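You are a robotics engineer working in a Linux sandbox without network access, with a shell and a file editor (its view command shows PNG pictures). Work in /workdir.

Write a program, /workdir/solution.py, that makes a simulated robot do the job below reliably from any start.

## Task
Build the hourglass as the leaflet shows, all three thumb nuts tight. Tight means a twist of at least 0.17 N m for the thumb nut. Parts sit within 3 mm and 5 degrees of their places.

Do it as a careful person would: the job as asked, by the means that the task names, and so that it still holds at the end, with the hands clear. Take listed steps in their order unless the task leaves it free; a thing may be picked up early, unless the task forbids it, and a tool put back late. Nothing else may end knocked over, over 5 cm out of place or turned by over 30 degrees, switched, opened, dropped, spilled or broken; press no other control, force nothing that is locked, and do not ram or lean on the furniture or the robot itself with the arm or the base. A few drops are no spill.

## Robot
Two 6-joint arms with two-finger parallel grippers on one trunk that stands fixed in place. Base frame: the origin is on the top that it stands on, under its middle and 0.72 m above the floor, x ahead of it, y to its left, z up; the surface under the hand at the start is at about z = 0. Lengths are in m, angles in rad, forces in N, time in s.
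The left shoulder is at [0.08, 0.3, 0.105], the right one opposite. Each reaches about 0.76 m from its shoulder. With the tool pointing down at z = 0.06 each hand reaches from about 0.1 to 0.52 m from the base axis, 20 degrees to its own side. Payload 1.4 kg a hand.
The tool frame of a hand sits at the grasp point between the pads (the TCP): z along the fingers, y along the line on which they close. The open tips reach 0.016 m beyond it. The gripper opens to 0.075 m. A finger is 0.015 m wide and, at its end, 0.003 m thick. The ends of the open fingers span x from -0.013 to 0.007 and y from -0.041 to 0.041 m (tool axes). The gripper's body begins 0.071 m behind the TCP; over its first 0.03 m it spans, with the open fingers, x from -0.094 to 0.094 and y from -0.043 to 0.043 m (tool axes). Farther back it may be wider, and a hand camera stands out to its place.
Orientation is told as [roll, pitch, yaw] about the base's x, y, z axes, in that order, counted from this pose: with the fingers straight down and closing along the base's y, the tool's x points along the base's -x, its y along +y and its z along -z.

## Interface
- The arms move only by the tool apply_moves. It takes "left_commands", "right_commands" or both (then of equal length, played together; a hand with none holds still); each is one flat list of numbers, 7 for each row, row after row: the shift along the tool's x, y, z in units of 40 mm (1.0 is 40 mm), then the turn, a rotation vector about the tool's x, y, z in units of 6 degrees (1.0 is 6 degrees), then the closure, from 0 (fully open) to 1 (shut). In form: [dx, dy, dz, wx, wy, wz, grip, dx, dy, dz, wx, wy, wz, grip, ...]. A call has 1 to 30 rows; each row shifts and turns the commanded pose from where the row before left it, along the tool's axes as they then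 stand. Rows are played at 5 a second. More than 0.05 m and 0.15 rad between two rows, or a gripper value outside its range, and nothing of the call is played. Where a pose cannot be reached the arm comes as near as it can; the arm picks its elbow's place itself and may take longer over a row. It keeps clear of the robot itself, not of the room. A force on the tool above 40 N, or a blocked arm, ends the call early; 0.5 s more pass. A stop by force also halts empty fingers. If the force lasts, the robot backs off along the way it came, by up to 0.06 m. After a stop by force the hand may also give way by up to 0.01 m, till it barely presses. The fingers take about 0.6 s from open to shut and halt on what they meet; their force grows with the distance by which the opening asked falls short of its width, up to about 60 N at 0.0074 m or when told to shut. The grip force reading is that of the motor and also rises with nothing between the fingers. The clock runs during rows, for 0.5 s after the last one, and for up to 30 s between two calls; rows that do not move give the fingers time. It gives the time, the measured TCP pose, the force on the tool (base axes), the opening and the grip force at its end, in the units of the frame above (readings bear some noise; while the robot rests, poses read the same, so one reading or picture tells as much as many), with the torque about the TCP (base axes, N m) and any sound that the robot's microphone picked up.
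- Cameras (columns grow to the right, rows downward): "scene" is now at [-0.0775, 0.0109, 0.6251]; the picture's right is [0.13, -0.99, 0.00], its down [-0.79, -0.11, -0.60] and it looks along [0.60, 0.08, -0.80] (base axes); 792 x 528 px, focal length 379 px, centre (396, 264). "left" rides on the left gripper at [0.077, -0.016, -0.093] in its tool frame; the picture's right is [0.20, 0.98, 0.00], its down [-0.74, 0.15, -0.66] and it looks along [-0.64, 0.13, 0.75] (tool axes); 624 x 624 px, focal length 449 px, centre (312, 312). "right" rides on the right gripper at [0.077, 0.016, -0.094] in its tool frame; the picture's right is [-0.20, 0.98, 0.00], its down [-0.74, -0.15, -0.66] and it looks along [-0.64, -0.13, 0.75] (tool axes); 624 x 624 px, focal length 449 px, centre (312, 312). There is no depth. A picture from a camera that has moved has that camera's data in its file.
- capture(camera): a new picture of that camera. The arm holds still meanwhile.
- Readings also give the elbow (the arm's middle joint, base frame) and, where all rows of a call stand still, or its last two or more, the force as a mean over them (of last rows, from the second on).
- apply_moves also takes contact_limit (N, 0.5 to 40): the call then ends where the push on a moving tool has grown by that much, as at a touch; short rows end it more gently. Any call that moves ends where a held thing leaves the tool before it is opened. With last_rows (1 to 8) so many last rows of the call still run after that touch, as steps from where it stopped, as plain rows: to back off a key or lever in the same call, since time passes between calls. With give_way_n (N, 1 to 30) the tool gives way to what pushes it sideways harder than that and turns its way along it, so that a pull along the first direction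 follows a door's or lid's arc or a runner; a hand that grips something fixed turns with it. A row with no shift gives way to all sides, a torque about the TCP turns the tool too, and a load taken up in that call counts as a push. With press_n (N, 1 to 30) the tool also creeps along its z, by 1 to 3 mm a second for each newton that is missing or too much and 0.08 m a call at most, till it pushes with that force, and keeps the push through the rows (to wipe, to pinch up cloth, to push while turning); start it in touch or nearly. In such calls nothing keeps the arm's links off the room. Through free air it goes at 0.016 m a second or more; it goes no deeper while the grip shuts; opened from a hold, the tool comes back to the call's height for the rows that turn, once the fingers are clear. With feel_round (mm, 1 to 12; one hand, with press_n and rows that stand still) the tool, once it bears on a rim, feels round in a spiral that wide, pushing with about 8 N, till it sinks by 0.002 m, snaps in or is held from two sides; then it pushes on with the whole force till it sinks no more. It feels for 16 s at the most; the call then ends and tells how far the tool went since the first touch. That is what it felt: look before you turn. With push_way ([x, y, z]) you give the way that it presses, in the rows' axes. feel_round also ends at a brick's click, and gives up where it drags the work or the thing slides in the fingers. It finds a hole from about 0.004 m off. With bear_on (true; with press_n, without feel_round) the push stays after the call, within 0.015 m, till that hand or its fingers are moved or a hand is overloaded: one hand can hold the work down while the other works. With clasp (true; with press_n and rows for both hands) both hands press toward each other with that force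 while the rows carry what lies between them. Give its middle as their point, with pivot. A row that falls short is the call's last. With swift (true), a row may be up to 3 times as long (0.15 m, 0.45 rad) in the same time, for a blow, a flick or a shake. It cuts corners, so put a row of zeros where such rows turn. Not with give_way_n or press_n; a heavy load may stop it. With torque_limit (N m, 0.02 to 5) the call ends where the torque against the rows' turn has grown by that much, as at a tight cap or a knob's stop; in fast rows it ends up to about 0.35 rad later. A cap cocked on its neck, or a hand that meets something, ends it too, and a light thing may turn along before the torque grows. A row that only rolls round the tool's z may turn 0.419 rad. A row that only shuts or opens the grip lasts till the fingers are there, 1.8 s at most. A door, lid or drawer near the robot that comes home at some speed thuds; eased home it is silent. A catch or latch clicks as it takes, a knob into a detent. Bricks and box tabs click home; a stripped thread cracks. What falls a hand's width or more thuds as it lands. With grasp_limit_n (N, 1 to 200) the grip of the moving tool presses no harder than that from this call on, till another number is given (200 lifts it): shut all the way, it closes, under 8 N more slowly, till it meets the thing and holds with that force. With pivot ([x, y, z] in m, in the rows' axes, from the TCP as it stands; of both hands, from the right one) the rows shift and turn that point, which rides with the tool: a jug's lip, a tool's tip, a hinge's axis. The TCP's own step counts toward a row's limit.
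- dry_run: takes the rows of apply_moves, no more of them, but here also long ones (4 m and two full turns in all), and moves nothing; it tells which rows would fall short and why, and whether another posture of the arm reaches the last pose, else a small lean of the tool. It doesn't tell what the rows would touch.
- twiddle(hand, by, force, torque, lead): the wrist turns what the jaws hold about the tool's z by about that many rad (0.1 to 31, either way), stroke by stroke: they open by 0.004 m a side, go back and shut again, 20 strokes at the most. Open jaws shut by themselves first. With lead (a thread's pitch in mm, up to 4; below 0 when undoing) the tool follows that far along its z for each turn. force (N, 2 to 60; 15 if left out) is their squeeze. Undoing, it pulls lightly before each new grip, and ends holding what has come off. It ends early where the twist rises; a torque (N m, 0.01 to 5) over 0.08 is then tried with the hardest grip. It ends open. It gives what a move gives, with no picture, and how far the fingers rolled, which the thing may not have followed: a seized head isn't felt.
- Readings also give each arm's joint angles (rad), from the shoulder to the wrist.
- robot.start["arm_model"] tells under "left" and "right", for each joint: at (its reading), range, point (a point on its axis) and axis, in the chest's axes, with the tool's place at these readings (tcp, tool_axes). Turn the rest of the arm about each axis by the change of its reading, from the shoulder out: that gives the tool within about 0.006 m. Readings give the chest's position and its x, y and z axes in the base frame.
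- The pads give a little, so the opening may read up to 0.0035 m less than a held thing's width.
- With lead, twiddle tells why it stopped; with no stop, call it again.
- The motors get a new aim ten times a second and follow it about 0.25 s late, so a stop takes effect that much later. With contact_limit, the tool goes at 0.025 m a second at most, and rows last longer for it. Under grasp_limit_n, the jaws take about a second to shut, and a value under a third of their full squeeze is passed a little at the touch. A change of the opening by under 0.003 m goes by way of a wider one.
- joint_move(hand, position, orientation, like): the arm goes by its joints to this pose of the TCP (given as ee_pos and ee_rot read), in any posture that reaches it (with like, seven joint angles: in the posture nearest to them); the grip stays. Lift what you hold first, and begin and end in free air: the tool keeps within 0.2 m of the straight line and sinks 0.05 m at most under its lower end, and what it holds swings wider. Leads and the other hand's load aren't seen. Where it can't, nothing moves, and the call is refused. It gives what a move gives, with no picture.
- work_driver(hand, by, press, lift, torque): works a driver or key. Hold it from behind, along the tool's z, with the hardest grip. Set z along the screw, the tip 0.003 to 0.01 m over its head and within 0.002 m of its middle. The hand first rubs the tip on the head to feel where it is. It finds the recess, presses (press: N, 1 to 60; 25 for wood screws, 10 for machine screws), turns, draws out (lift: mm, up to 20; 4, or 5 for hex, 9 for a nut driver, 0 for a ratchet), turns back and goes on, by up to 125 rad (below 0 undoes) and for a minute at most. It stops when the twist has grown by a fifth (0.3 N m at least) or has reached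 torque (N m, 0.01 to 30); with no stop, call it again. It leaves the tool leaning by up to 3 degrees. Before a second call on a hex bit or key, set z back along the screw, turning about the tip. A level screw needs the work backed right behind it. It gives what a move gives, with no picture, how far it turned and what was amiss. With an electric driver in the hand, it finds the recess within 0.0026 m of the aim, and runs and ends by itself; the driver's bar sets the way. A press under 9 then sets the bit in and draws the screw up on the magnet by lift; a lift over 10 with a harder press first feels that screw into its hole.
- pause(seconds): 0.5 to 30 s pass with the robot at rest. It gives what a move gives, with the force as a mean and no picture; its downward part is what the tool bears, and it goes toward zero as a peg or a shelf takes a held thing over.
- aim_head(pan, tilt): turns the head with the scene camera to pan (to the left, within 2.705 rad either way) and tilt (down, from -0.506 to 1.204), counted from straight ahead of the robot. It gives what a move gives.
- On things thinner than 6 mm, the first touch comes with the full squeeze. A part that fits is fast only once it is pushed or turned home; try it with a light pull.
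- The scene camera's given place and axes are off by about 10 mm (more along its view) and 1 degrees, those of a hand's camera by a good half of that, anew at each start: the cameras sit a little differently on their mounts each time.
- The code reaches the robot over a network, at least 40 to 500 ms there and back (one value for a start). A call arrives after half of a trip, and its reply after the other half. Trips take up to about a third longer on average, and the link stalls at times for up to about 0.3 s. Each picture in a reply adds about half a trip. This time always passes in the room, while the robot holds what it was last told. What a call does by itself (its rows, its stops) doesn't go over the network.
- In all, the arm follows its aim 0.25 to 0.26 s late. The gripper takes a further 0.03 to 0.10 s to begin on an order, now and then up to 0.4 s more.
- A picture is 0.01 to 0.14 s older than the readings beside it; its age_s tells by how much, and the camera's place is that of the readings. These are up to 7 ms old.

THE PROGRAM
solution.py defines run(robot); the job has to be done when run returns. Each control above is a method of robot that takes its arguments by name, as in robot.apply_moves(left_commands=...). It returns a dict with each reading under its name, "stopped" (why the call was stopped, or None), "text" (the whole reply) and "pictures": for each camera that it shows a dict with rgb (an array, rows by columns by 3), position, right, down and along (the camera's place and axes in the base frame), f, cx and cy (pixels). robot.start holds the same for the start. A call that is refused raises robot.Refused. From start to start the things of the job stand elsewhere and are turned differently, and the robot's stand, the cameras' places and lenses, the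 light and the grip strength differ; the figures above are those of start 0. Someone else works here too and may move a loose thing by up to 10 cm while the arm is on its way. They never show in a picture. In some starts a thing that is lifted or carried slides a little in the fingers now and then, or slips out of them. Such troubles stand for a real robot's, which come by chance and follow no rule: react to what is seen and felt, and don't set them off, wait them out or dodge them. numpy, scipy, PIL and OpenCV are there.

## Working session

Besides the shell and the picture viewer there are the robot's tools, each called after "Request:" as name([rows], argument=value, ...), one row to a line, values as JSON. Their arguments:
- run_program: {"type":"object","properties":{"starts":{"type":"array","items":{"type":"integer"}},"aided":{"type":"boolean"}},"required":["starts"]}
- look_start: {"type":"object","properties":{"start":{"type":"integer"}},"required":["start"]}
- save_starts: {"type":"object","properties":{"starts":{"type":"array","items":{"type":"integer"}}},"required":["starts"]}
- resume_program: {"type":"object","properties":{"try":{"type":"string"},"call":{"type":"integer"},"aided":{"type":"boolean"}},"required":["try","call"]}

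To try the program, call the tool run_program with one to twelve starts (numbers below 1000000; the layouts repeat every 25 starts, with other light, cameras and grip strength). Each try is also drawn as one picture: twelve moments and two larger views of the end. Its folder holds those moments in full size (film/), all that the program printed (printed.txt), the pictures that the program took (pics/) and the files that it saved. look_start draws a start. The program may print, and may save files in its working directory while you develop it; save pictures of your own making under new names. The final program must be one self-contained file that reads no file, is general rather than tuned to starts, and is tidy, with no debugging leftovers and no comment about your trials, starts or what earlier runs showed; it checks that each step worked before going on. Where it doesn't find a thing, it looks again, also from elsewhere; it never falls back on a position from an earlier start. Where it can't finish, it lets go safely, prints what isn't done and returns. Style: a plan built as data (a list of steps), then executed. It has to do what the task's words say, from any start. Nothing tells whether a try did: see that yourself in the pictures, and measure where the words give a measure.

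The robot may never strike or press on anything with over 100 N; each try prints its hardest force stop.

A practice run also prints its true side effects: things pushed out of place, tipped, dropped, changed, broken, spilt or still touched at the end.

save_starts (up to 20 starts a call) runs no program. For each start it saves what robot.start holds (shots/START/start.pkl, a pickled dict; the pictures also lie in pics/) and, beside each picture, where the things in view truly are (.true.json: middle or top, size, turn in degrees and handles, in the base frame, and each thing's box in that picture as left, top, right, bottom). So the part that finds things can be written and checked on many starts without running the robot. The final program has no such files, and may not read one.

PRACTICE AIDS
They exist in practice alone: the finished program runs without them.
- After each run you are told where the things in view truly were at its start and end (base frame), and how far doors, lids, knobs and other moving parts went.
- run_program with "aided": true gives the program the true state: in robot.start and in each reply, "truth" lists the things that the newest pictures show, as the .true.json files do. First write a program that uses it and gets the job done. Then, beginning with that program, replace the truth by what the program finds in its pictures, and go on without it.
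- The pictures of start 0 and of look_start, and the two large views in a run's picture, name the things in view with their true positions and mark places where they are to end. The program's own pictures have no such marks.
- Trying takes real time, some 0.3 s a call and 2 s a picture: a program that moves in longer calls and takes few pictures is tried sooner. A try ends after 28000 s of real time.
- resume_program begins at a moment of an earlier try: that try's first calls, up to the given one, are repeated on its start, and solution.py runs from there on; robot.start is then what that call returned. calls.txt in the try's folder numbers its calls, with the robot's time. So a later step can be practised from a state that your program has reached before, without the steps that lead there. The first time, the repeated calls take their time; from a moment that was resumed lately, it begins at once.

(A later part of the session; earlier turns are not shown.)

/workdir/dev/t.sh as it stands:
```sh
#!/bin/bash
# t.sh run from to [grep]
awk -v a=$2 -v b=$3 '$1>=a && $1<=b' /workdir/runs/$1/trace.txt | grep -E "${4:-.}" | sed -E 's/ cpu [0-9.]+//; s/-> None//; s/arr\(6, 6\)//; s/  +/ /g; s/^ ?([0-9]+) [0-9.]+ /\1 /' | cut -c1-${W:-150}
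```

```bash
cd /workdir; W=190 dev/t.sh 026_start70 560 706 | grep -v "glide\|settle\|travel\|choose_pick" | head -70
```

```text
560 look left foot(-5,5,-0) leaf(2,8,0) boar(-6,9,-0) bulb(-5,5,0) colu(-6,5,-0) colu(-7,4,0) ring(-5,4,0)
560 === step 11 put the marble top on
560 cover top
560 pick_up top
560 take left top Grip <0.4 >
561 open_to 0.072 calls 1
562 restart calls 1
565 look left top(-1,5,-0) leaf(2,7,0) nut(-2,5,0)
569 look left top(-1,4,-0) nut(-2,5,0)
572 look left top(-1,4,-0)
575 shut 45 calls 1 gap 53.1
578 look left top(-2,4,-0) nut(-2,5,0)
578 bring left top
583 look left top(-4,4,-0) boar(-6,9,-0) plan colu(-7,4,-0)
585 enter left top 0
585 watch left [0.351 0.214 0.184]
587 line_up left top 0 [0. 0.]
588 look left colu(-7,4,-0) top(-3,4,0)
589 look right foot(-5,5,-0) bulb(-5,4,1) colu(-5,5,-1) coll(-5,6,-0) colu(-5,5,-1) ring(-5,4,0) top(-4,4,0)
589 line 6.077 [-3.6 4. -2.6 -0. 0.1 1. ]
595 look left colu(-7,4,-0) top(-4,4,-1)
596 look right foot(-5,5,-0) bulb(-5,4,1) colu(-5,5,-1) coll(-5,6,-1) colu(-5,5,-1) ring(-5,4,0) top(-4,4,0)
596 line 1.721 [-1.2 -0.6 -1. -0.2 -0. 0.4]
598 look left colu(-7,4,-0) top(-5,4,-0)
599 look right foot(-5,5,-0) bulb(-5,4,1) colu(-5,5,-1) coll(-5,6,-1) colu(-5,5,-1) ring(-5,4,0) top(-5,4,0)
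599 line 1.322 [-1.1 -0.1 -0.2 -0.2 -0.1 0.6]
600 dip [0. 0.] 0.006 0.007232 [ 0. 0.022 -0.006 -0.01 -0.003 0.001]
601 look left colu(-7,4,-0) top(-4,4,-0 t3/3)
602 look right foot(-5,5,-0) bulb(-5,4,1) colu(-5,5,-1) coll(-5,6,-1) colu(-5,5,-1) coll(-6,5,0) top(-5,4,0 t3/3)
602 is_on [ 0.217 -0.04 16.493] 6.507
602 note_threaded top top
614 release left top
615 open_to 0.065 calls 1
617 withdraw calls 2
617 locate top
618 look left top(-5,6,-1 t4/4) leaf(2,7,0) boar(-6,9,-0)
618 press_down top
619 open_to 0 calls 1
623 locate top
624 look left foot(-5,5,-0) top(-4,5,-0 t4/4) boar(-6,9,-0) plan coll(-5,4,-0) colu(-5,4,-1) nut(-4,4,0)
624 press_down top
625 restart calls 1
629 locate top top
630 look left foot(-5,5,-0) top(-4,5,-1 t4/4) boar(-6,9,-0) plan coll(-5,4,-0) coll(-5,6,-0) colu(-5,4,-1) nut(-4,4,0)
630 view left [0.352 0.213 0.17 ] 0.2 top [[0.324 0.106 0.316]]
635 look left top(-4,5,-0 t4/4) leaf(2,8,0) boar(-6,9,-0) colu(-5,4,-1) nut(-4,4,0)
635 view left [0.352 0.213 0.171] 0.2 top [[0.324 0.106 0.316],[0.256 0.317 0.31 ]]
638 look left foot(-5,5,-0) top(-4,5,0 t4/4) leaf(2,8,0) plan bulb(-5,6,1) colu(-5,5,-1) colu(-7,4,-0) coll(-5,6,-1)
638 view left [0.352 0.213 0.171] 0.2 top [[0.324 0.106 0.316],[0.256 0.317 0.31 ],[0.185 0.183 0.281]]
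641 look left foot(-5,5,-0) top(-4,5,0 t4/4) leaf(2,7,0) nut(1,3,0)
641 PRINT the marble top doesn't sit right; trying again
641 recover top
642 open_to 0.014 calls 1
643 withdraw calls 1
643 === step 11 put the marble top on
643 cover top
643 pick_up top
643 view left [0.352 0.213 0.171] 0.25 top []
646 look left foot(-5,5,-0) top(-4,5,0 t4/4) leaf(2,7,0) bulb(-5,7,1 t2/0) coll(-5,4,-0) nut(1,3,0) colu(-7,5,-0) colu(-5,4,-1) nut(-4,4,0)
646 view left [0.352 0.213 0.171] 0.25 top [[0.268 0.376 0.342]]
651 look left foot(-5,5,-0) top(-4,5,0 t4/4) boar(-6,9,-0) plan bulb(-6,7,1 t2/0) colu(-5,6,-1) coll(-5,4,-0) coll(-5,6,-1) colu(-5,4,-1)
651 PRINT no marble top can be taken as it lies; trying again
651 recover top
652 withdraw calls 1
652 === step 11 put the marble top on
652 cover top
652 pick_up top
652 view left [0.352 0.213 0.171] 0.25 top []
655 look left foot(-5,5,-0) top(-4,5,-0 t4/4) boar(-6,9,-0) plan bulb(-7,8,2 t3/0) colu(-5,6,-1) coll(-5,4,-0) coll(-5,6,-1) colu(-5,4,-1)
655 view left [0.352 0.213 0.171] 0.25 top [[0.201 0.112 0.344]]
```

```bash
cd /workdir; cat src/20_shapes* | sed -n 120,250p; cat dev/tr.py
```

```text
        across *= np.where(dot(across, faces.sum(1)) < 0, -1, 1)[:, None]
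        border = facing.min(1) < 0
        shown = np.where(self.crisp, facing.max(1) > 0.12, border & (facing.max(1) > 0))

        axis, (radius, z, outward, upward) = self.flanks[:, :2], self.flanks[:, 2:].T
        away = eye[:2] - axis
        cosine = (radius - upward / outward * (eye[2] - z)) / (norm(away) + 1e-9)
        grazed = np.tile(abs(cosine) < 0.97, 2)
        half = np.arccos(np.clip(cosine, -1, 1))
        angles = (heading(away) + np.array([half, -half])).reshape(2, -1, 1)
        out = np.concatenate([np.cos(angles), np.sin(angles), 0 * angles], -1)
        limbs = (out * radius[:, None] + np.c_[axis, z]).reshape(-1, 3)
        normals = (out * outward[:, None] + UP * upward[:, None]).reshape(-1, 3)
        points = np.vstack([points[shown], limbs[grazed]])
        kept = slice(None) if self.glass is None else ~self.against_glass(eye, points)
        return (points[kept], np.vstack([across[shown], normals[grazed]])[kept],
                np.r_[border[shown], np.ones(grazed.sum(), bool)][kept])

    def against_glass(self, eye, points):
        """Which points have the glass body in front of or behind them."""
        spots = points + np.linspace(-0.12, 0.12, 41)[:, None, None] * unit(eye - points)
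        radii = np.interp(spots[..., 2], *self.glass.T[::-1], left=0, right=0)
        return (norm(spots[..., :2]) < radii - 0.5 * MM).any(0)

    def patches(self, eye):
        """Points that show the tint to the eye."""
        points, normals = self.skin[:, 0], self.skin[:, 1]
        points = points[dot(normals, unit(eye - points)) > 0.45]
        return points[::1 + len(points) // 30]


def tube(name, radius, bore, height, tint, spacing, mass):
    shape = Shape(name, height * MM, radius * MM, tint, spacing * MM, mass)
    shape.lathe([(bore, 1), (bore, 0), (radius, 0), (radius, height), (bore, height),
                 (bore, height - 1)])
    return shape.pillar(radius * MM, 0, height * MM)


def make_foot():
    shape = Shape("marble foot", ROD_TOP, 67 * MM, "brass", 7 * MM, 0.9)
    shape.lathe([(67, 0), (67, 18), (21, 18), (21, 13)], tinted=False)
    shape.pillar(67 * MM, 0, FOOT_HEIGHT)
    for rod in RODS:
        shape.lathe([(2.5, 20), (2.5, 146)], rod)
        shape.lathe([(2.5, 146), (2.5, 184), (0, 184)], rod, spacing=3.5 * MM)
        shape.pillar(2.5 * MM, FOOT_HEIGHT, ROD_TOP, rod)
    return shape


def make_top():
    shape = Shape("marble top", 12 * MM, 67 * MM, "brass", 6 * MM, 0.45)
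    shape.lathe([(60, 0), (67, 0), (67, 12), (15.5, 12), (15.5, 10)], tinted=False)
    for rod in RODS:
        shape.lathe([(5.7, 12), (3.5, 12)], rod)
        shape.rim(5.7 * MM, 12 * MM, (0, 1), (0, 1), rod, 3 * MM)
    return shape.pillar(67 * MM, 0, 12 * MM)


def make_cork():
    shape = Shape("cork ring", 12 * MM, 20 * MM, "cork", 4 * MM, 0.003)
    shape.lathe([(13, 0), (19.1, 0), (20.1, 1), (20.1, 11), (19.1, 12), (13, 12)])
    shape.crisp |= abs(shape.edges[:, 0, 2] - 6 * MM) > 5.5 * MM
    for z, up in ((1, -1), (11, 1)):
        shape.rim(13 * MM, z * MM, (0, up), (0, up), (0, 0), shape.spacing)
    return shape.pillar(20 * MM, 0, 12 * MM)


def make_bulb():
    half = [(0, 0), (10.5, 0), (12, 1.2), (12, 11.1), (23.4, 14.1), (27.7, 21.3), (28.2, 34.3),
            (23.7, 47), (9.4, 65.3), (3.2, 72.2)]
    profile = half + [(radius, 152 - z) for radius, z in half[::-1]]
    shape = Shape("glass bulb", 152 * MM, 27.5 * MM, "sand", 4 * MM, 0.15).lathe(profile)
    shape.glass = np.array(profile) * MM
    shape.skin = shape.skin[abs(shape.skin[:, 0, 2] - 28 * MM) < 14 * MM]
    for flip, base in ((1, 0), (-1, shape.height)):
        shape.solids.append(Solid.prism([(r * MM, base + flip * z * MM) for r, z in half[4:]]))
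        for radius, z in ((12, 7), (27.5, 33), (20, 47), (10, 63)):
            shape.add_balls([0, 0, base + flip * z * MM], radius * MM)
    return shape


def make_nut():
    shape = Shape("thumb nut", 18 * MM, 12.2 * MM, "black", 2.5 * MM, 0.01)
    shape.lathe([(4, 0), (12.2, 0), (12.2, 11.5), (10.5, 14), (7.5, 16.3), (4, 17.6), (0, 18)])
    return shape.pillar(12.2 * MM, 0, 18 * MM)


def make_leaflet():
    """It faces along its y axis; its frame lies under the middle of its lower edge."""
    across, along = np.array([-0.42, 0, 0]), np.array([0, -0.153, 0.263])
    shape = Shape("leaflet", 0.265, 0.21, "paper", 20 * MM).sheet(-across / 2, across, along)
    behind = -10 * MM * unit(cross(across, along))
    spots = itertools.product(np.linspace(-0.48, 0.48, 21), np.linspace(0.03, 0.97, 14))
    return shape.add_balls([a * across + b * along + behind for a, b in spots], 12 * MM)


def make_board():
    shape = Shape("parts board", BOARD_HEIGHT, 0.11, "wood", 10 * MM)
    shape.sheet(np.array([-0.09, -0.07, BOARD_HEIGHT]), np.array([0.18, 0, 0]),
                np.array([0, 0.14, 0]))
    spots = itertools.product(np.linspace(-0.085, 0.085, 13), np.linspace(-0.065, 0.065, 10), [0])
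    return shape.add_balls(list(spots), 2 * MM)


def make_plant():
    shape = Shape("plant", 0.21, 0.07, "leaf", 8 * MM)
    shape.lathe([(20, 0), (45, 0), (45, 50), (41, 50)], tinted=False).lathe([(9, 55), (7, 105)])
    crown = [[out * 8 * MM + z * UP, out] for out in circle(8) for z in (0.15, 0.17)]
    shape.skin = np.vstack([shape.skin, crown])
    shape.pillar(45 * MM, 0, 50 * MM)
    return shape.add_balls([0, 0, 0.09], 0.03).add_balls([0, 0, 0.15], 0.075)


def make_fingertips():
    """The edges that a hand's camera sees of its own open fingers, in the tool's frame."""
    shape = Shape("fingertips", 16 * MM, 40 * MM, "black", 1.2 * MM)
    front = unit(np.array([1.0, 0, -1]))
    for side in (1, -1):
        for ends in (((4.5, 37.5, 14.55), (-4.5, 37.5, 14.25)),
                     ((-10.7, 37.5, 8), (-19.9, 37.5, -3)), ((6.6, 40.2, 13), (6.6, 43.3, -4))):
            shape.line(*np.array(ends) * [MM, side * MM, MM], front, front)
    return shape


FOOT, TOP, CORK, BULB, NUT = make_foot(), make_top(), make_cork(), make_bulb(), make_nut()
COLLAR = tube("brass collar", 9.8, 3.3, 25, "brass", 2.5, 0.06)
COLUMN = tube("walnut column", 8, 3.3, 118, "walnut", 4, 0.015)
LEAFLET, BOARD, PLANT = make_leaflet(), make_board(), make_plant()
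OPEN_FINGERS = make_fingertips()
DISC = Shape("marble disc", 15 * MM, 67 * MM, "marble", 9 * MM).lathe(
    [(67, 14), (67, 15), (19, 15), (19, 14)])
"""truth of things by name over calls: python3 dev/tr.py run name from to"""
import sys,pickle
def replies(run):
    f=open(f'/workdir/runs/{run}/replies.pkl','rb')
    while True:
        try: yield pickle.load(f)
        except EOFError: return
if __name__=='__main__':
    last=None
    for n,name,kw,r in replies(sys.argv[1]):
        if int(sys.argv[3])<=n<=int(sys.argv[4]):
            s=[(t['name'][-4:],t['centre'],t['yaw'],t['tilt']) for t in r.get('truth',[]) if any(k in t['name'] for k in sys.argv[2].split(','))]
            if s!=last: print(n,name,*s)
            last=s
```

```bash
cd /workdir; python3 dev/tr.py 026_start70 "top,ring,bulb" 596 706 | sed -E 's/ring., \[0.(53|31)[^)]*\)//' | cut -c1-230 | head -40; W=170 dev/t.sh 026_start70 600 625 | grep -v look; W=170 dev/t.sh 026_start70 679 706 | grep -v "choose_pick.*inf"; sed -n 1,30p src/20_shapes.py
```

```text
596 capture ('bulb', [0.356, 0.207, 0.09], 147.0, 0) ('ring', [0.355, 0.207, 0.161], -153.0, 0) ('ring', [0.356, 0.207, 0.019], 19.0, 0) (' top', [0.354, 0.21, 0.196], -132.0, 1)
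597 apply_moves ('bulb', [0.356, 0.207, 0.09], 147.0, 0) ('ring', [0.355, 0.207, 0.161], -153.0, 0) ('ring', [0.356, 0.207, 0.019], 19.0, 0) (' top', [0.355, 0.21, 0.194], -132.0, 1)
600 apply_moves ('bulb', [0.356, 0.207, 0.09], 147.0, 0) ('ring', [0.355, 0.207, 0.161], -153.0, 0) ('ring', [0.356, 0.207, 0.019], 19.0, 0) (' top', [0.356, 0.209, 0.183], -132.0, 3)
604 apply_moves ('bulb', [0.356, 0.207, 0.09], 147.0, 0) ('ring', [0.355, 0.207, 0.161], -153.0, 0) ('ring', [0.356, 0.207, 0.019], 19.0, 0) (' top', [0.356, 0.209, 0.182], -132.0, 3)
606 apply_moves ('bulb', [0.356, 0.207, 0.09], 147.0, 0) ('ring', [0.355, 0.207, 0.161], -153.0, 0) ('ring', [0.356, 0.207, 0.019], 19.0, 0) (' top', [0.356, 0.208, 0.182], -131.0, 2)
607 apply_moves ('bulb', [0.356, 0.207, 0.09], 147.0, 0) ('ring', [0.355, 0.207, 0.161], -153.0, 0) ('ring', [0.356, 0.207, 0.019], 19.0, 0) (' top', [0.356, 0.209, 0.182], -130.0, 2)
614 apply_moves ('bulb', [0.356, 0.207, 0.09], 147.0, 0) ('ring', [0.355, 0.207, 0.162], -153.0, 3) ('ring', [0.356, 0.207, 0.019], 19.0, 0) (' top', [0.356, 0.208, 0.173], -131.0, 2)
615 apply_moves ('bulb', [0.356, 0.207, 0.09], 147.0, 0) ('ring', [0.355, 0.207, 0.162], -154.0, 5) ('ring', [0.356, 0.208, 0.019], 19.0, 0) (' top', [0.356, 0.208, 0.171], -131.0, 4)
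623 apply_moves ('bulb', [0.356, 0.207, 0.09], 148.0, 0) ('ring', [0.355, 0.206, 0.162], -153.0, 5) ('ring', [0.356, 0.208, 0.019], 19.0, 0) (' top', [0.356, 0.208, 0.171], -131.0, 4)
629 apply_moves ('bulb', [0.356, 0.207, 0.09], 147.0, 0) ('ring', [0.355, 0.207, 0.162], -154.0, 5) ('ring', [0.356, 0.208, 0.019], 19.0, 0) (' top', [0.356, 0.208, 0.171], -131.0, 4)
693 apply_moves ('bulb', [0.356, 0.207, 0.09], 147.0, 0) ('ring', [0.357, 0.208, 0.161], -156.0, 0) ('ring', [0.356, 0.208, 0.019], 19.0, 0) (' top', [0.357, 0.209, 0.167], -131.0, 0)
695 apply_moves ('bulb', [0.356, 0.207, 0.09], 148.0, 0) ('ring', [0.356, 0.208, 0.161], -153.0, 0) ('ring', [0.356, 0.208, 0.019], 19.0, 0) (' top', [0.357, 0.209, 0.167], -131.0, 0)
600 dip [0. 0.] 0.006 0.007232 [ 0. 0.022 -0.006 -0.01 -0.003 0.001]
602 is_on [ 0.217 -0.04 16.493] 6.507
602 note_threaded top top
604 travel [ 0. -0.15 1.3 1.45 0. 0. ] calls 2
612 settle P[356.1 253.1 194.5] [0.351 0.214 0.176] -> False calls 8
614 glide arr(1, 4, 4) 0.011 calls 2
614 release left top
615 open_to 0.065 calls 1
617 withdraw calls 2
617 locate top
618 press_down top
619 open_to 0 calls 1
621 travel [-0.199 -0.183 1.699 1.261 0.12 -1.443] 0 calls 3
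623 glide [P[333.3 180.3 192.6],P[335.3 180.3 178.6],P[334.3 182.1 178.6],P[332.3 182.1 178.6],P[331.3 180.3 178.6],P[332.3 178.6 178.6]] 0.007 calls 2
623 locate top
624 press_down top
625 restart calls 1
679 look left foot(-5,5,-0) top(-4,5,-0 t4/4) leaf(2,8,0) bulb(-7,5,-0 t4/0) coll(-5,4,-0) nut(1,3,0) colu(-6,5,-0) colu(-5,4,-1) nut(-4,4,0)
679 PRINT no marble top can be taken as it lies; trying again
679 recover top
681 withdraw calls 2
681 === step 11 put the marble top on
681 cover top
681 pick_up top
681 choose_pick World [top] top False -> <7.0 left [352. 213. 171.] tilt 33> calls 0
681 take left top Grip <6.7 >
682 open_to 0.072 calls 1
684 travel [-0.017 0.071 1.312 1.392 0.484 0.754] 0.072 calls 3
685 look left top(-4,5,-0 t4/4) leaf(2,8,0) boar(-6,10,-0)
687 glide P[381.7 243.8 201.5] 0.022 calls 2
687 settle P[381.7 243.8 200. ] [0.382 0.244 0.2 ] -> True calls 0
688 look left foot(-5,5,-0) top(-4,5,-0 t4/4) leaf(2,8,0) boar(-6,10,-0)
690 glide P[381.7 243.7 183.6] 0.007 calls 2
690 settle P[381.7 243.7 182.1] [0.382 0.244 0.182] -> True calls 0
691 look left top(-4,5,-0 t4/4)
692 settle P[381.7 243.7 182.1] [0.382 0.244 0.182] -> True calls 1
693 shut 45 calls 1 gap 51.7
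695 STOPPED apply_moves stopped in row 8 (left hand): the held thing left the tool; the commanded pose is now the measured one
696 restart calls 1
696 glide P[381.4 244. 212.6] 0.011 -> EXC calls 3
696 PRINT Stopped: the left arm was stopped: stopped in row 8 (left hand): the held thing left the tool; the commanded pose is now the measured one. Not done: put the mar
696 let_go 
696 set_down left Places
700 travel [-0.893 -0.019 2.047 0.799 0.473 0.951] calls 4
706 travel [ 1.43 -0.15 1.3 1.45 0. 0. ] calls 6
# ------------------------------------------------------------------ shapes
# A part's frame lies in the middle of its underside, with z along its axis.

FOOT_HEIGHT = 18 * MM
RECESS_FLOOR, BULB_LEVEL = 13 * MM, 14 * MM
ROD_TOP = 184 * MM
RODS = 51 * MM * circle(3)[:, :2]
COLUMN_LEVEL, TOP_LEVEL, NUT_LEVEL = 43 * MM, 161 * MM, 173 * MM
NUT_START = 179 * MM   # where a nut rests before its thread takes
UPPER_RING_LEVEL = 155 * MM
BOARD_HEIGHT = 8 * MM

# Colours against the table's, as (warmth, greenness, lightness): mean, spread.
TINTS = {
    "brass": ((0.95, 0.21, -0.5), (0.40, 0.08, 0.7)),
    "cork": ((0.58, 0.03, -0.25), (0.15, 0.05, 0.5)),
    "walnut": ((0.62, -0.04, -1.1), (0.22, 0.06, 0.45)),
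    "black": ((0.12, 0.0, -1.7), (0.22, 0.08, 0.55)),
    "marble": ((0.01, 0.0, 0.3), (0.08, 0.04, 0.25)),
    "wood": ((0.42, 0.02, -0.05), (0.13, 0.04, 0.45)),
    "paper": ((0.16, 0.01, 0.15), (0.08, 0.04, 0.35)),
    "leaf": ((0.25, 0.45, -0.7), (0.35, 0.2, 0.7)),
    "sand": ((0.0, 0.0, -0.55), (0.12, 0.04, 0.3)),
}


class Shape:
    """What a kind of thing looks like and how much room it takes."""

    def __init__(self, name, height, radius, tint, spacing, mass=0.0):
```

```bash
cd /workdir; W=150 dev/t.sh 026_start61 125 778 "===|choose_pick.*<[0-9]|take |set_down|bring|enter|watch|dip|is_on|release|PRINT|STOP|TEXT|shut|forget|discover|search" | head -90; python3 dev/tr.py 026_start61 "bulb,foot" 125 778 | awk 'NR%12==0' | cut -c1-200 | head -30
```

```text
131 shut 32 calls 1 gap 56.0
134 set_down left Places arr(104,)
148 choose_pick World [bulb] bulb False -> <3.1 left [319. 322. 28.] tilt 75> calls 0
148 take left bulb Grip <2.6 >
161 shut 36 calls 1 gap 24.1
164 bring left bulb
175 enter left bulb 4.363
235 dip [0. 0.] 0.006 -0.004507 [0.005 0.031 0.015 0.129 0.024 0.003]
236 watch left [0.452 0.131 0.025]
297 dip [0. 0.] 0.006 -0.00104 [0.006 0.034 0.006 0.087 0.017 0.002]
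355 dip [0. 0.] 0.006 -0.001512 [ 0.005 0.031 0.01 0.064 0.018 -0.001]
413 dip [0.001 0. ] 0.006 -0.0003345 [ 0.004 0.031 0.007 0.065 0.014 -0.002]
473 dip [-0.001 0. ] 0.006 -0.0003687 [ 0.001 0.031 0.003 0.056 0.008 -0.002]
531 dip [0. 0.001] 0.006 0.0005489 [ 0.002 0.029 0.004 0.055 0.008 -0.002]
591 dip [ 0. -0.001] 0.006 0.0002766 [0.002 0.033 0.002 0.048 0.006 0.001]
613 dip [0.002 0. ] 0.006 -0.001086 [0.002 0.04 0.001 0.034 0.003 0.001]
667 dip [-0.002 0. ] 0.006 0.01374 [ 0.001 0.011 0.001 -0.005 -0.017 -0.001]
669 is_on [-20.611 4.734 -2.381] 13.38
721 dip [0.003 0. ] 0.006 0.00781 [ 0.001 0.018 -0. 0. -0.012 0.001]
723 is_on [ 1.993 -0.832 4.274] 6.726
736 release left bulb
754 forget bulb calls 0
754 search bulb [0.474 0.119 0.089]
757 discover bulb True None
760 discover bulb True None [587. 116. 24.](82,26,-16 t94/75)
760 PRINT the glass bulb has not stayed in its place; trying again
761 === step 3 stand the bulb in the ring
764 forget bulb calls 0
764 discover bulb True None
767 discover bulb True None [507. 92. 41.](2,2,1 t76/75)
767 PRINT no glass bulb can be taken as it lies; trying again
769 === step 3 stand the bulb in the ring
769 choose_pick World [bulb] bulb True -> <19.8 right [507. 92. 41.] tilt 45> calls 0
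769 take right bulb Grip <9.9 >
774 PRINT there is no free way for the arm; trying again
775 === step 3 stand the bulb in the ring
775 choose_pick World [bulb] bulb True -> <19.8 right [507. 92. 41.] tilt 45> calls 0
775 take right bulb Grip <9.9 >
775 PRINT there is no free way for the arm; trying again
776 === step 3 stand the bulb in the ring
776 choose_pick World [bulb] bulb True -> <19.8 right [507. 92. 41.] tilt 45> calls 0
776 take right bulb Grip <9.9 >
776 PRINT there is no free way for the arm; trying again
776 === step 3 stand the bulb in the ring
776 choose_pick World [bulb] bulb True -> <19.8 right [507. 92. 41.] tilt 45> calls 0
776 take right bulb Grip <9.9 >
776 PRINT Stopped: there is no free way for the arm. Not done: stand the bulb in the ring; put the other cork ring on the bulb; put a collar on rod 1;
166 apply_moves ('foot', [0.449, 0.129, 0.092], 140.0, 0) ('bulb', [0.434, 0.245, 0.269], -150.0, 31)
183 apply_moves ('foot', [0.505, 0.116, 0.112], 137.0, 31) ('bulb', [0.53, 0.108, 0.19], -135.0, 79)
198 apply_moves ('foot', [0.502, 0.116, 0.111], 139.0, 30) ('bulb', [0.525, 0.111, 0.19], -129.0, 81)
216 apply_moves ('foot', [0.502, 0.116, 0.111], 140.0, 29) ('bulb', [0.524, 0.113, 0.19], -128.0, 81)
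235 apply_moves ('foot', [0.516, 0.114, 0.112], 139.0, 37) ('bulb', [0.541, 0.109, 0.173], -112.0, 86)
282 apply_moves ('foot', [0.507, 0.115, 0.112], 143.0, 32) ('bulb', [0.529, 0.116, 0.181], -112.0, 86)
319 apply_moves ('foot', [0.508, 0.115, 0.112], 145.0, 32) ('bulb', [0.529, 0.117, 0.179], -105.0, 88)
359 apply_moves ('foot', [0.51, 0.115, 0.112], 144.0, 33) ('bulb', [0.532, 0.117, 0.177], -102.0, 88)
397 apply_moves ('foot', [0.511, 0.115, 0.112], 143.0, 33) ('bulb', [0.533, 0.115, 0.177], -106.0, 88)
432 apply_moves ('foot', [0.504, 0.117, 0.111], 137.0, 28) ('bulb', [0.521, 0.112, 0.179], -97.0, 91)
468 apply_moves ('foot', [0.506, 0.117, 0.111], 135.0, 29) ('bulb', [0.522, 0.111, 0.179], -101.0, 91)
509 apply_moves ('foot', [0.507, 0.117, 0.111], 133.0, 29) ('bulb', [0.525, 0.111, 0.179], -103.0, 91)
541 apply_moves ('foot', [0.506, 0.118, 0.111], 133.0, 27) ('bulb', [0.52, 0.108, 0.179], -93.0, 92)
575 apply_moves ('foot', [0.508, 0.118, 0.111], 128.0, 27) ('bulb', [0.52, 0.104, 0.179], -97.0, 92)
601 apply_moves ('foot', [0.508, 0.116, 0.111], 136.0, 27) ('bulb', [0.523, 0.11, 0.179], -95.0, 92)
641 apply_moves ('foot', [0.507, 0.116, 0.11], 137.0, 26) ('bulb', [0.517, 0.102, 0.174], -105.0, 91)
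679 apply_moves ('foot', [0.463, 0.119, 0.092], 148.0, 0) ('bulb', [0.511, 0.105, 0.122], 180.0, 42)
703 apply_moves ('foot', [0.463, 0.119, 0.092], 148.0, 0) ('bulb', [0.51, 0.107, 0.118], -177.0, 41)
727 apply_moves ('foot', [0.463, 0.119, 0.092], 148.0, 0) ('bulb', [0.513, 0.104, 0.105], -176.0, 39)
```

View /workdir/runs/026_start61/film.png

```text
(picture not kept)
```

```bash
cd /workdir; W=190 dev/t.sh 026_start61 157 190 | head -40; python3 dev/tr.py 026_start61 "bulb" 157 180 | cut -c1-100; cat dev/mont.py; echo; W=170 dev/t.sh 026_start67 160 260 "===|choose_pick.*<[0-9]|take |set_down|bring|enter|watch|dip|is_on|release|PRINT|STOP|TEXT|shut|forget|discover|search|travel|withdraw" | head -50
```

```text
158 glide P[356.1 390.1 37.4] 0.007 calls 2
158 settle P[356.1 390.1 35.9] [0.356 0.39 0.036] -> True calls 0
159 look left bulb(1,3,1 t90/90)
160 settle P[356.6 389.7 35.8] [0.357 0.39 0.036] -> True calls 1
161 shut 36 calls 1 gap 24.1
163 glide P[357.3 390.7 76.4] 0.011 calls 2
164 look left bulb(-2,2,8 t81/72)
164 bring left bulb
168 travel [-0.532 -0.082 1.389 0.699 -0.338 -0.143] calls 4
169 look left held?(-27,10,-9 t1/30)
169 glance [0.452 0.131 0.092]
171 look scene foot(2,2,-0) top(1,2,0) leaf(4,2,0) boar(2,3,-0) colu(1,3,0) coll(1,2,-0) nut(1,1,0) colu(2,3,0) coll(1,1,-0) nut(2,1,0) colu(1,3,0) coll(2,2,-1) nut(1,2,0) ring(1,2,0) ring(1
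175 glide arr(10, 4, 4) 0.011 calls 4
175 enter left bulb 4.363
175 line_up left bulb 4.363 [0. 0.]
176 look left held?(-56,13,-58 t5/79)
176 line 48.65 [-39.5 24.2 -14.7 0.7 1.1 0. ]
177 glide P[441. 132.8 185.8] 0.007 calls 1
184 settle P[441. 132.8 183.8] [0.453 0.131 0.029] -> False calls 7
185 look left held?(-60,11,-58 t4/78)
185 line 57.08 [-47.9 28.1 -13.1 0.5 0.8 -0. ]
187 glide P[441. 132.8 185.8] 0.007 calls 2
157 dry_run ('bulb', [0.319, 0.319, 0.027], -31.0, 90)
161 apply_moves ('bulb', [0.319, 0.319, 0.027], -30.0, 90)
163 apply_moves ('bulb', [0.322, 0.32, 0.043], -74.0, 72)
165 dry_run ('bulb', [0.322, 0.32, 0.043], -75.0, 72)
166 apply_moves ('bulb', [0.434, 0.245, 0.269], -150.0, 31)
167 dry_run ('bulb', [0.434, 0.245, 0.27], -149.0, 32)
168 apply_moves ('bulb', [0.478, 0.12, 0.282], -171.0, 30)
173 apply_moves ('bulb', [0.485, 0.12, 0.247], -169.0, 32)
174 dry_run ('bulb', [0.485, 0.12, 0.247], -170.0, 32)
175 apply_moves ('bulb', [0.524, 0.109, 0.192], -135.0, 79)
177 apply_moves ('bulb', [0.525, 0.109, 0.192], -134.0, 79)
178 apply_moves ('bulb', [0.528, 0.108, 0.189], -134.0, 79)
179 apply_moves ('bulb', [0.529, 0.108, 0.189], -134.0, 79)
180 apply_moves ('bulb', [0.528, 0.108, 0.19], -134.0, 79)
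import sys, cv2, numpy as np, os
def mont(files,out,cols=3,scale=1.0,gamma=1.0):
    ims=[]
    for f in files:
        im=cv2.imread(f) if isinstance(f,str) else f.copy()
        if gamma!=1: im=(255*(im/255.)**gamma).astype(np.uint8)
        im=cv2.resize(im,None,fx=scale,fy=scale,interpolation=cv2.INTER_AREA if scale<1 else cv2.INTER_CUBIC)
        if isinstance(f,str): cv2.putText(im,f.split('/')[-3][-8:]+' '+os.path.basename(f)[:-4],(4,14),0,0.45,(0,255,255),1)
        ims.append(im)
    h=max(i.shape[0] for i in ims); w=max(i.shape[1] for i in ims)
    rows=-(-len(ims)//cols); M=np.zeros((rows*h,min(cols,len(ims))*w,3),np.uint8)
    for k,im in enumerate(ims): M[k//cols*h:k//cols*h+im.shape[0],k%cols*w:k%cols*w+im.shape[1]]=im
    cv2.imwrite(out,M)
if __name__=='__main__':
    mont(sys.argv[4:],'/workdir/tmp/a.png',int(sys.argv[1]),float(sys.argv[2]),float(sys.argv[3]))

162 travel [-1.43 -0.15 1.3 1.45 0. 0. ] calls 6
164 travel [-0.038 0.334 1.263 1.341 0.046 -1.526] None calls 2
167 withdraw calls 2
173 travel [-0.22 -0.329 2.655 0.091 -0.333 -1.75 ] 0 calls 6
181 === step 3 stand the bulb in the ring
181 choose_pick World [bulb] bulb True -> <20.7 left [706. 143. 26.] tilt 135> calls 0
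181 take left bulb Grip <4.3 >
183 withdraw 0.07 calls 2
188 travel [-0.164 0.984 0.615 0.803 0.259 0.273] 0.07 calls 7
200 shut 32 calls 1 gap 56.0
203 set_down left Places arr(156,)
203 travel [-1.72 -0.657 2.475 0.995 -0.711 -1.067] -> EXC calls 0
203 PRINT there is no free way for the arm; trying again
204 withdraw calls 1
205 === step 3 stand the bulb in the ring
205 set_down left Places arr(156,)
205 travel [-1.72 -0.657 2.475 0.995 -0.711 -1.067] -> EXC calls 0
205 PRINT there is no free way for the arm; trying again
206 withdraw calls 1
206 === step 3 stand the bulb in the ring
206 set_down left Places arr(156,)
206 travel [-1.72 -0.657 2.475 0.995 -0.711 -1.067] -> EXC calls 0
206 PRINT there is no free way for the arm; trying again
207 withdraw calls 1
207 === step 3 stand the bulb in the ring
207 set_down left Places arr(156,)
207 travel [-1.72 -0.657 2.475 0.995 -0.711 -1.067] -> EXC calls 0
207 PRINT there is no free way for the arm; trying again
208 withdraw calls 1
208 === step 3 stand the bulb in the ring
208 set_down left Places arr(156,)
208 travel [-1.72 -0.657 2.475 0.995 -0.711 -1.067] -> EXC calls 0
208 PRINT there is no free way for the arm; trying again
209 withdraw calls 1
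209 === step 3 stand the bulb in the ring
209 set_down left Places arr(156,)
215 travel [-1.72 -0.657 2.475 0.995 -0.711 -1.067] calls 6
242 withdraw calls 2
245 travel [-1.156 -0.408 2.029 1.325 -0.075 -1.062] None calls 3
247 choose_pick World [bulb] bulb False -> <1.9 right [164. 99. 28.] tilt 60> calls 0
247 take right bulb Grip <1.1 >
251 travel [ 1.43 -0.15 1.3 1.45 0. 0. ] calls 4
256 travel [ 0.827 0.631 1.241 1.419 -0.501 1.266] 0.046 calls 5
```

```bash
cd /workdir; ls; wc -l src/*; ls tmp | head -50; du -sh /workdir
```

```text
build
dev
pics
runs
shots
solution.py
src
start0
tmp
    37 src/00_head.py
   142 src/10_geometry.py
   250 src/20_shapes.py
    71 src/30_kinematics.py
   280 src/40_vision.py
   191 src/50_estimate.py
   177 src/60_arm.py
   363 src/70_world.py
   131 src/80_room.py
   222 src/82_motion.py
   347 src/85_grasp.py
   210 src/90_scout.py
   568 src/92_skills.py
    57 src/95_plan.py
  3046 total
a.png
b.png
b1.py
b2.py
b3.py
bf.py
bias.pkl
c.py
cal.py
cal2.py
cal3.py
cal4.py
d.py
d1.py
d2.py
d3.py
d4.py
e1.py
e2.py
e3.py
fing.py
fr.py
g.py
layouts.pkl
m1.txt
m11.txt
m2.txt
m23.txt
m3.txt
m4.txt
m7.txt
mock
mock_0.txt
mock_1.txt
mock_11.txt
mock_12.txt
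mock_13.txt
mock_14.txt
mock_17.txt
mock_2.txt
mock_20.txt
mock_21.txt
mock_22.txt
mock_23.txt
mock_24.txt
mock_3.txt
mock_4.txt
mock_6.txt
mock_7.txt
n.py
4.6G	/workdir
```

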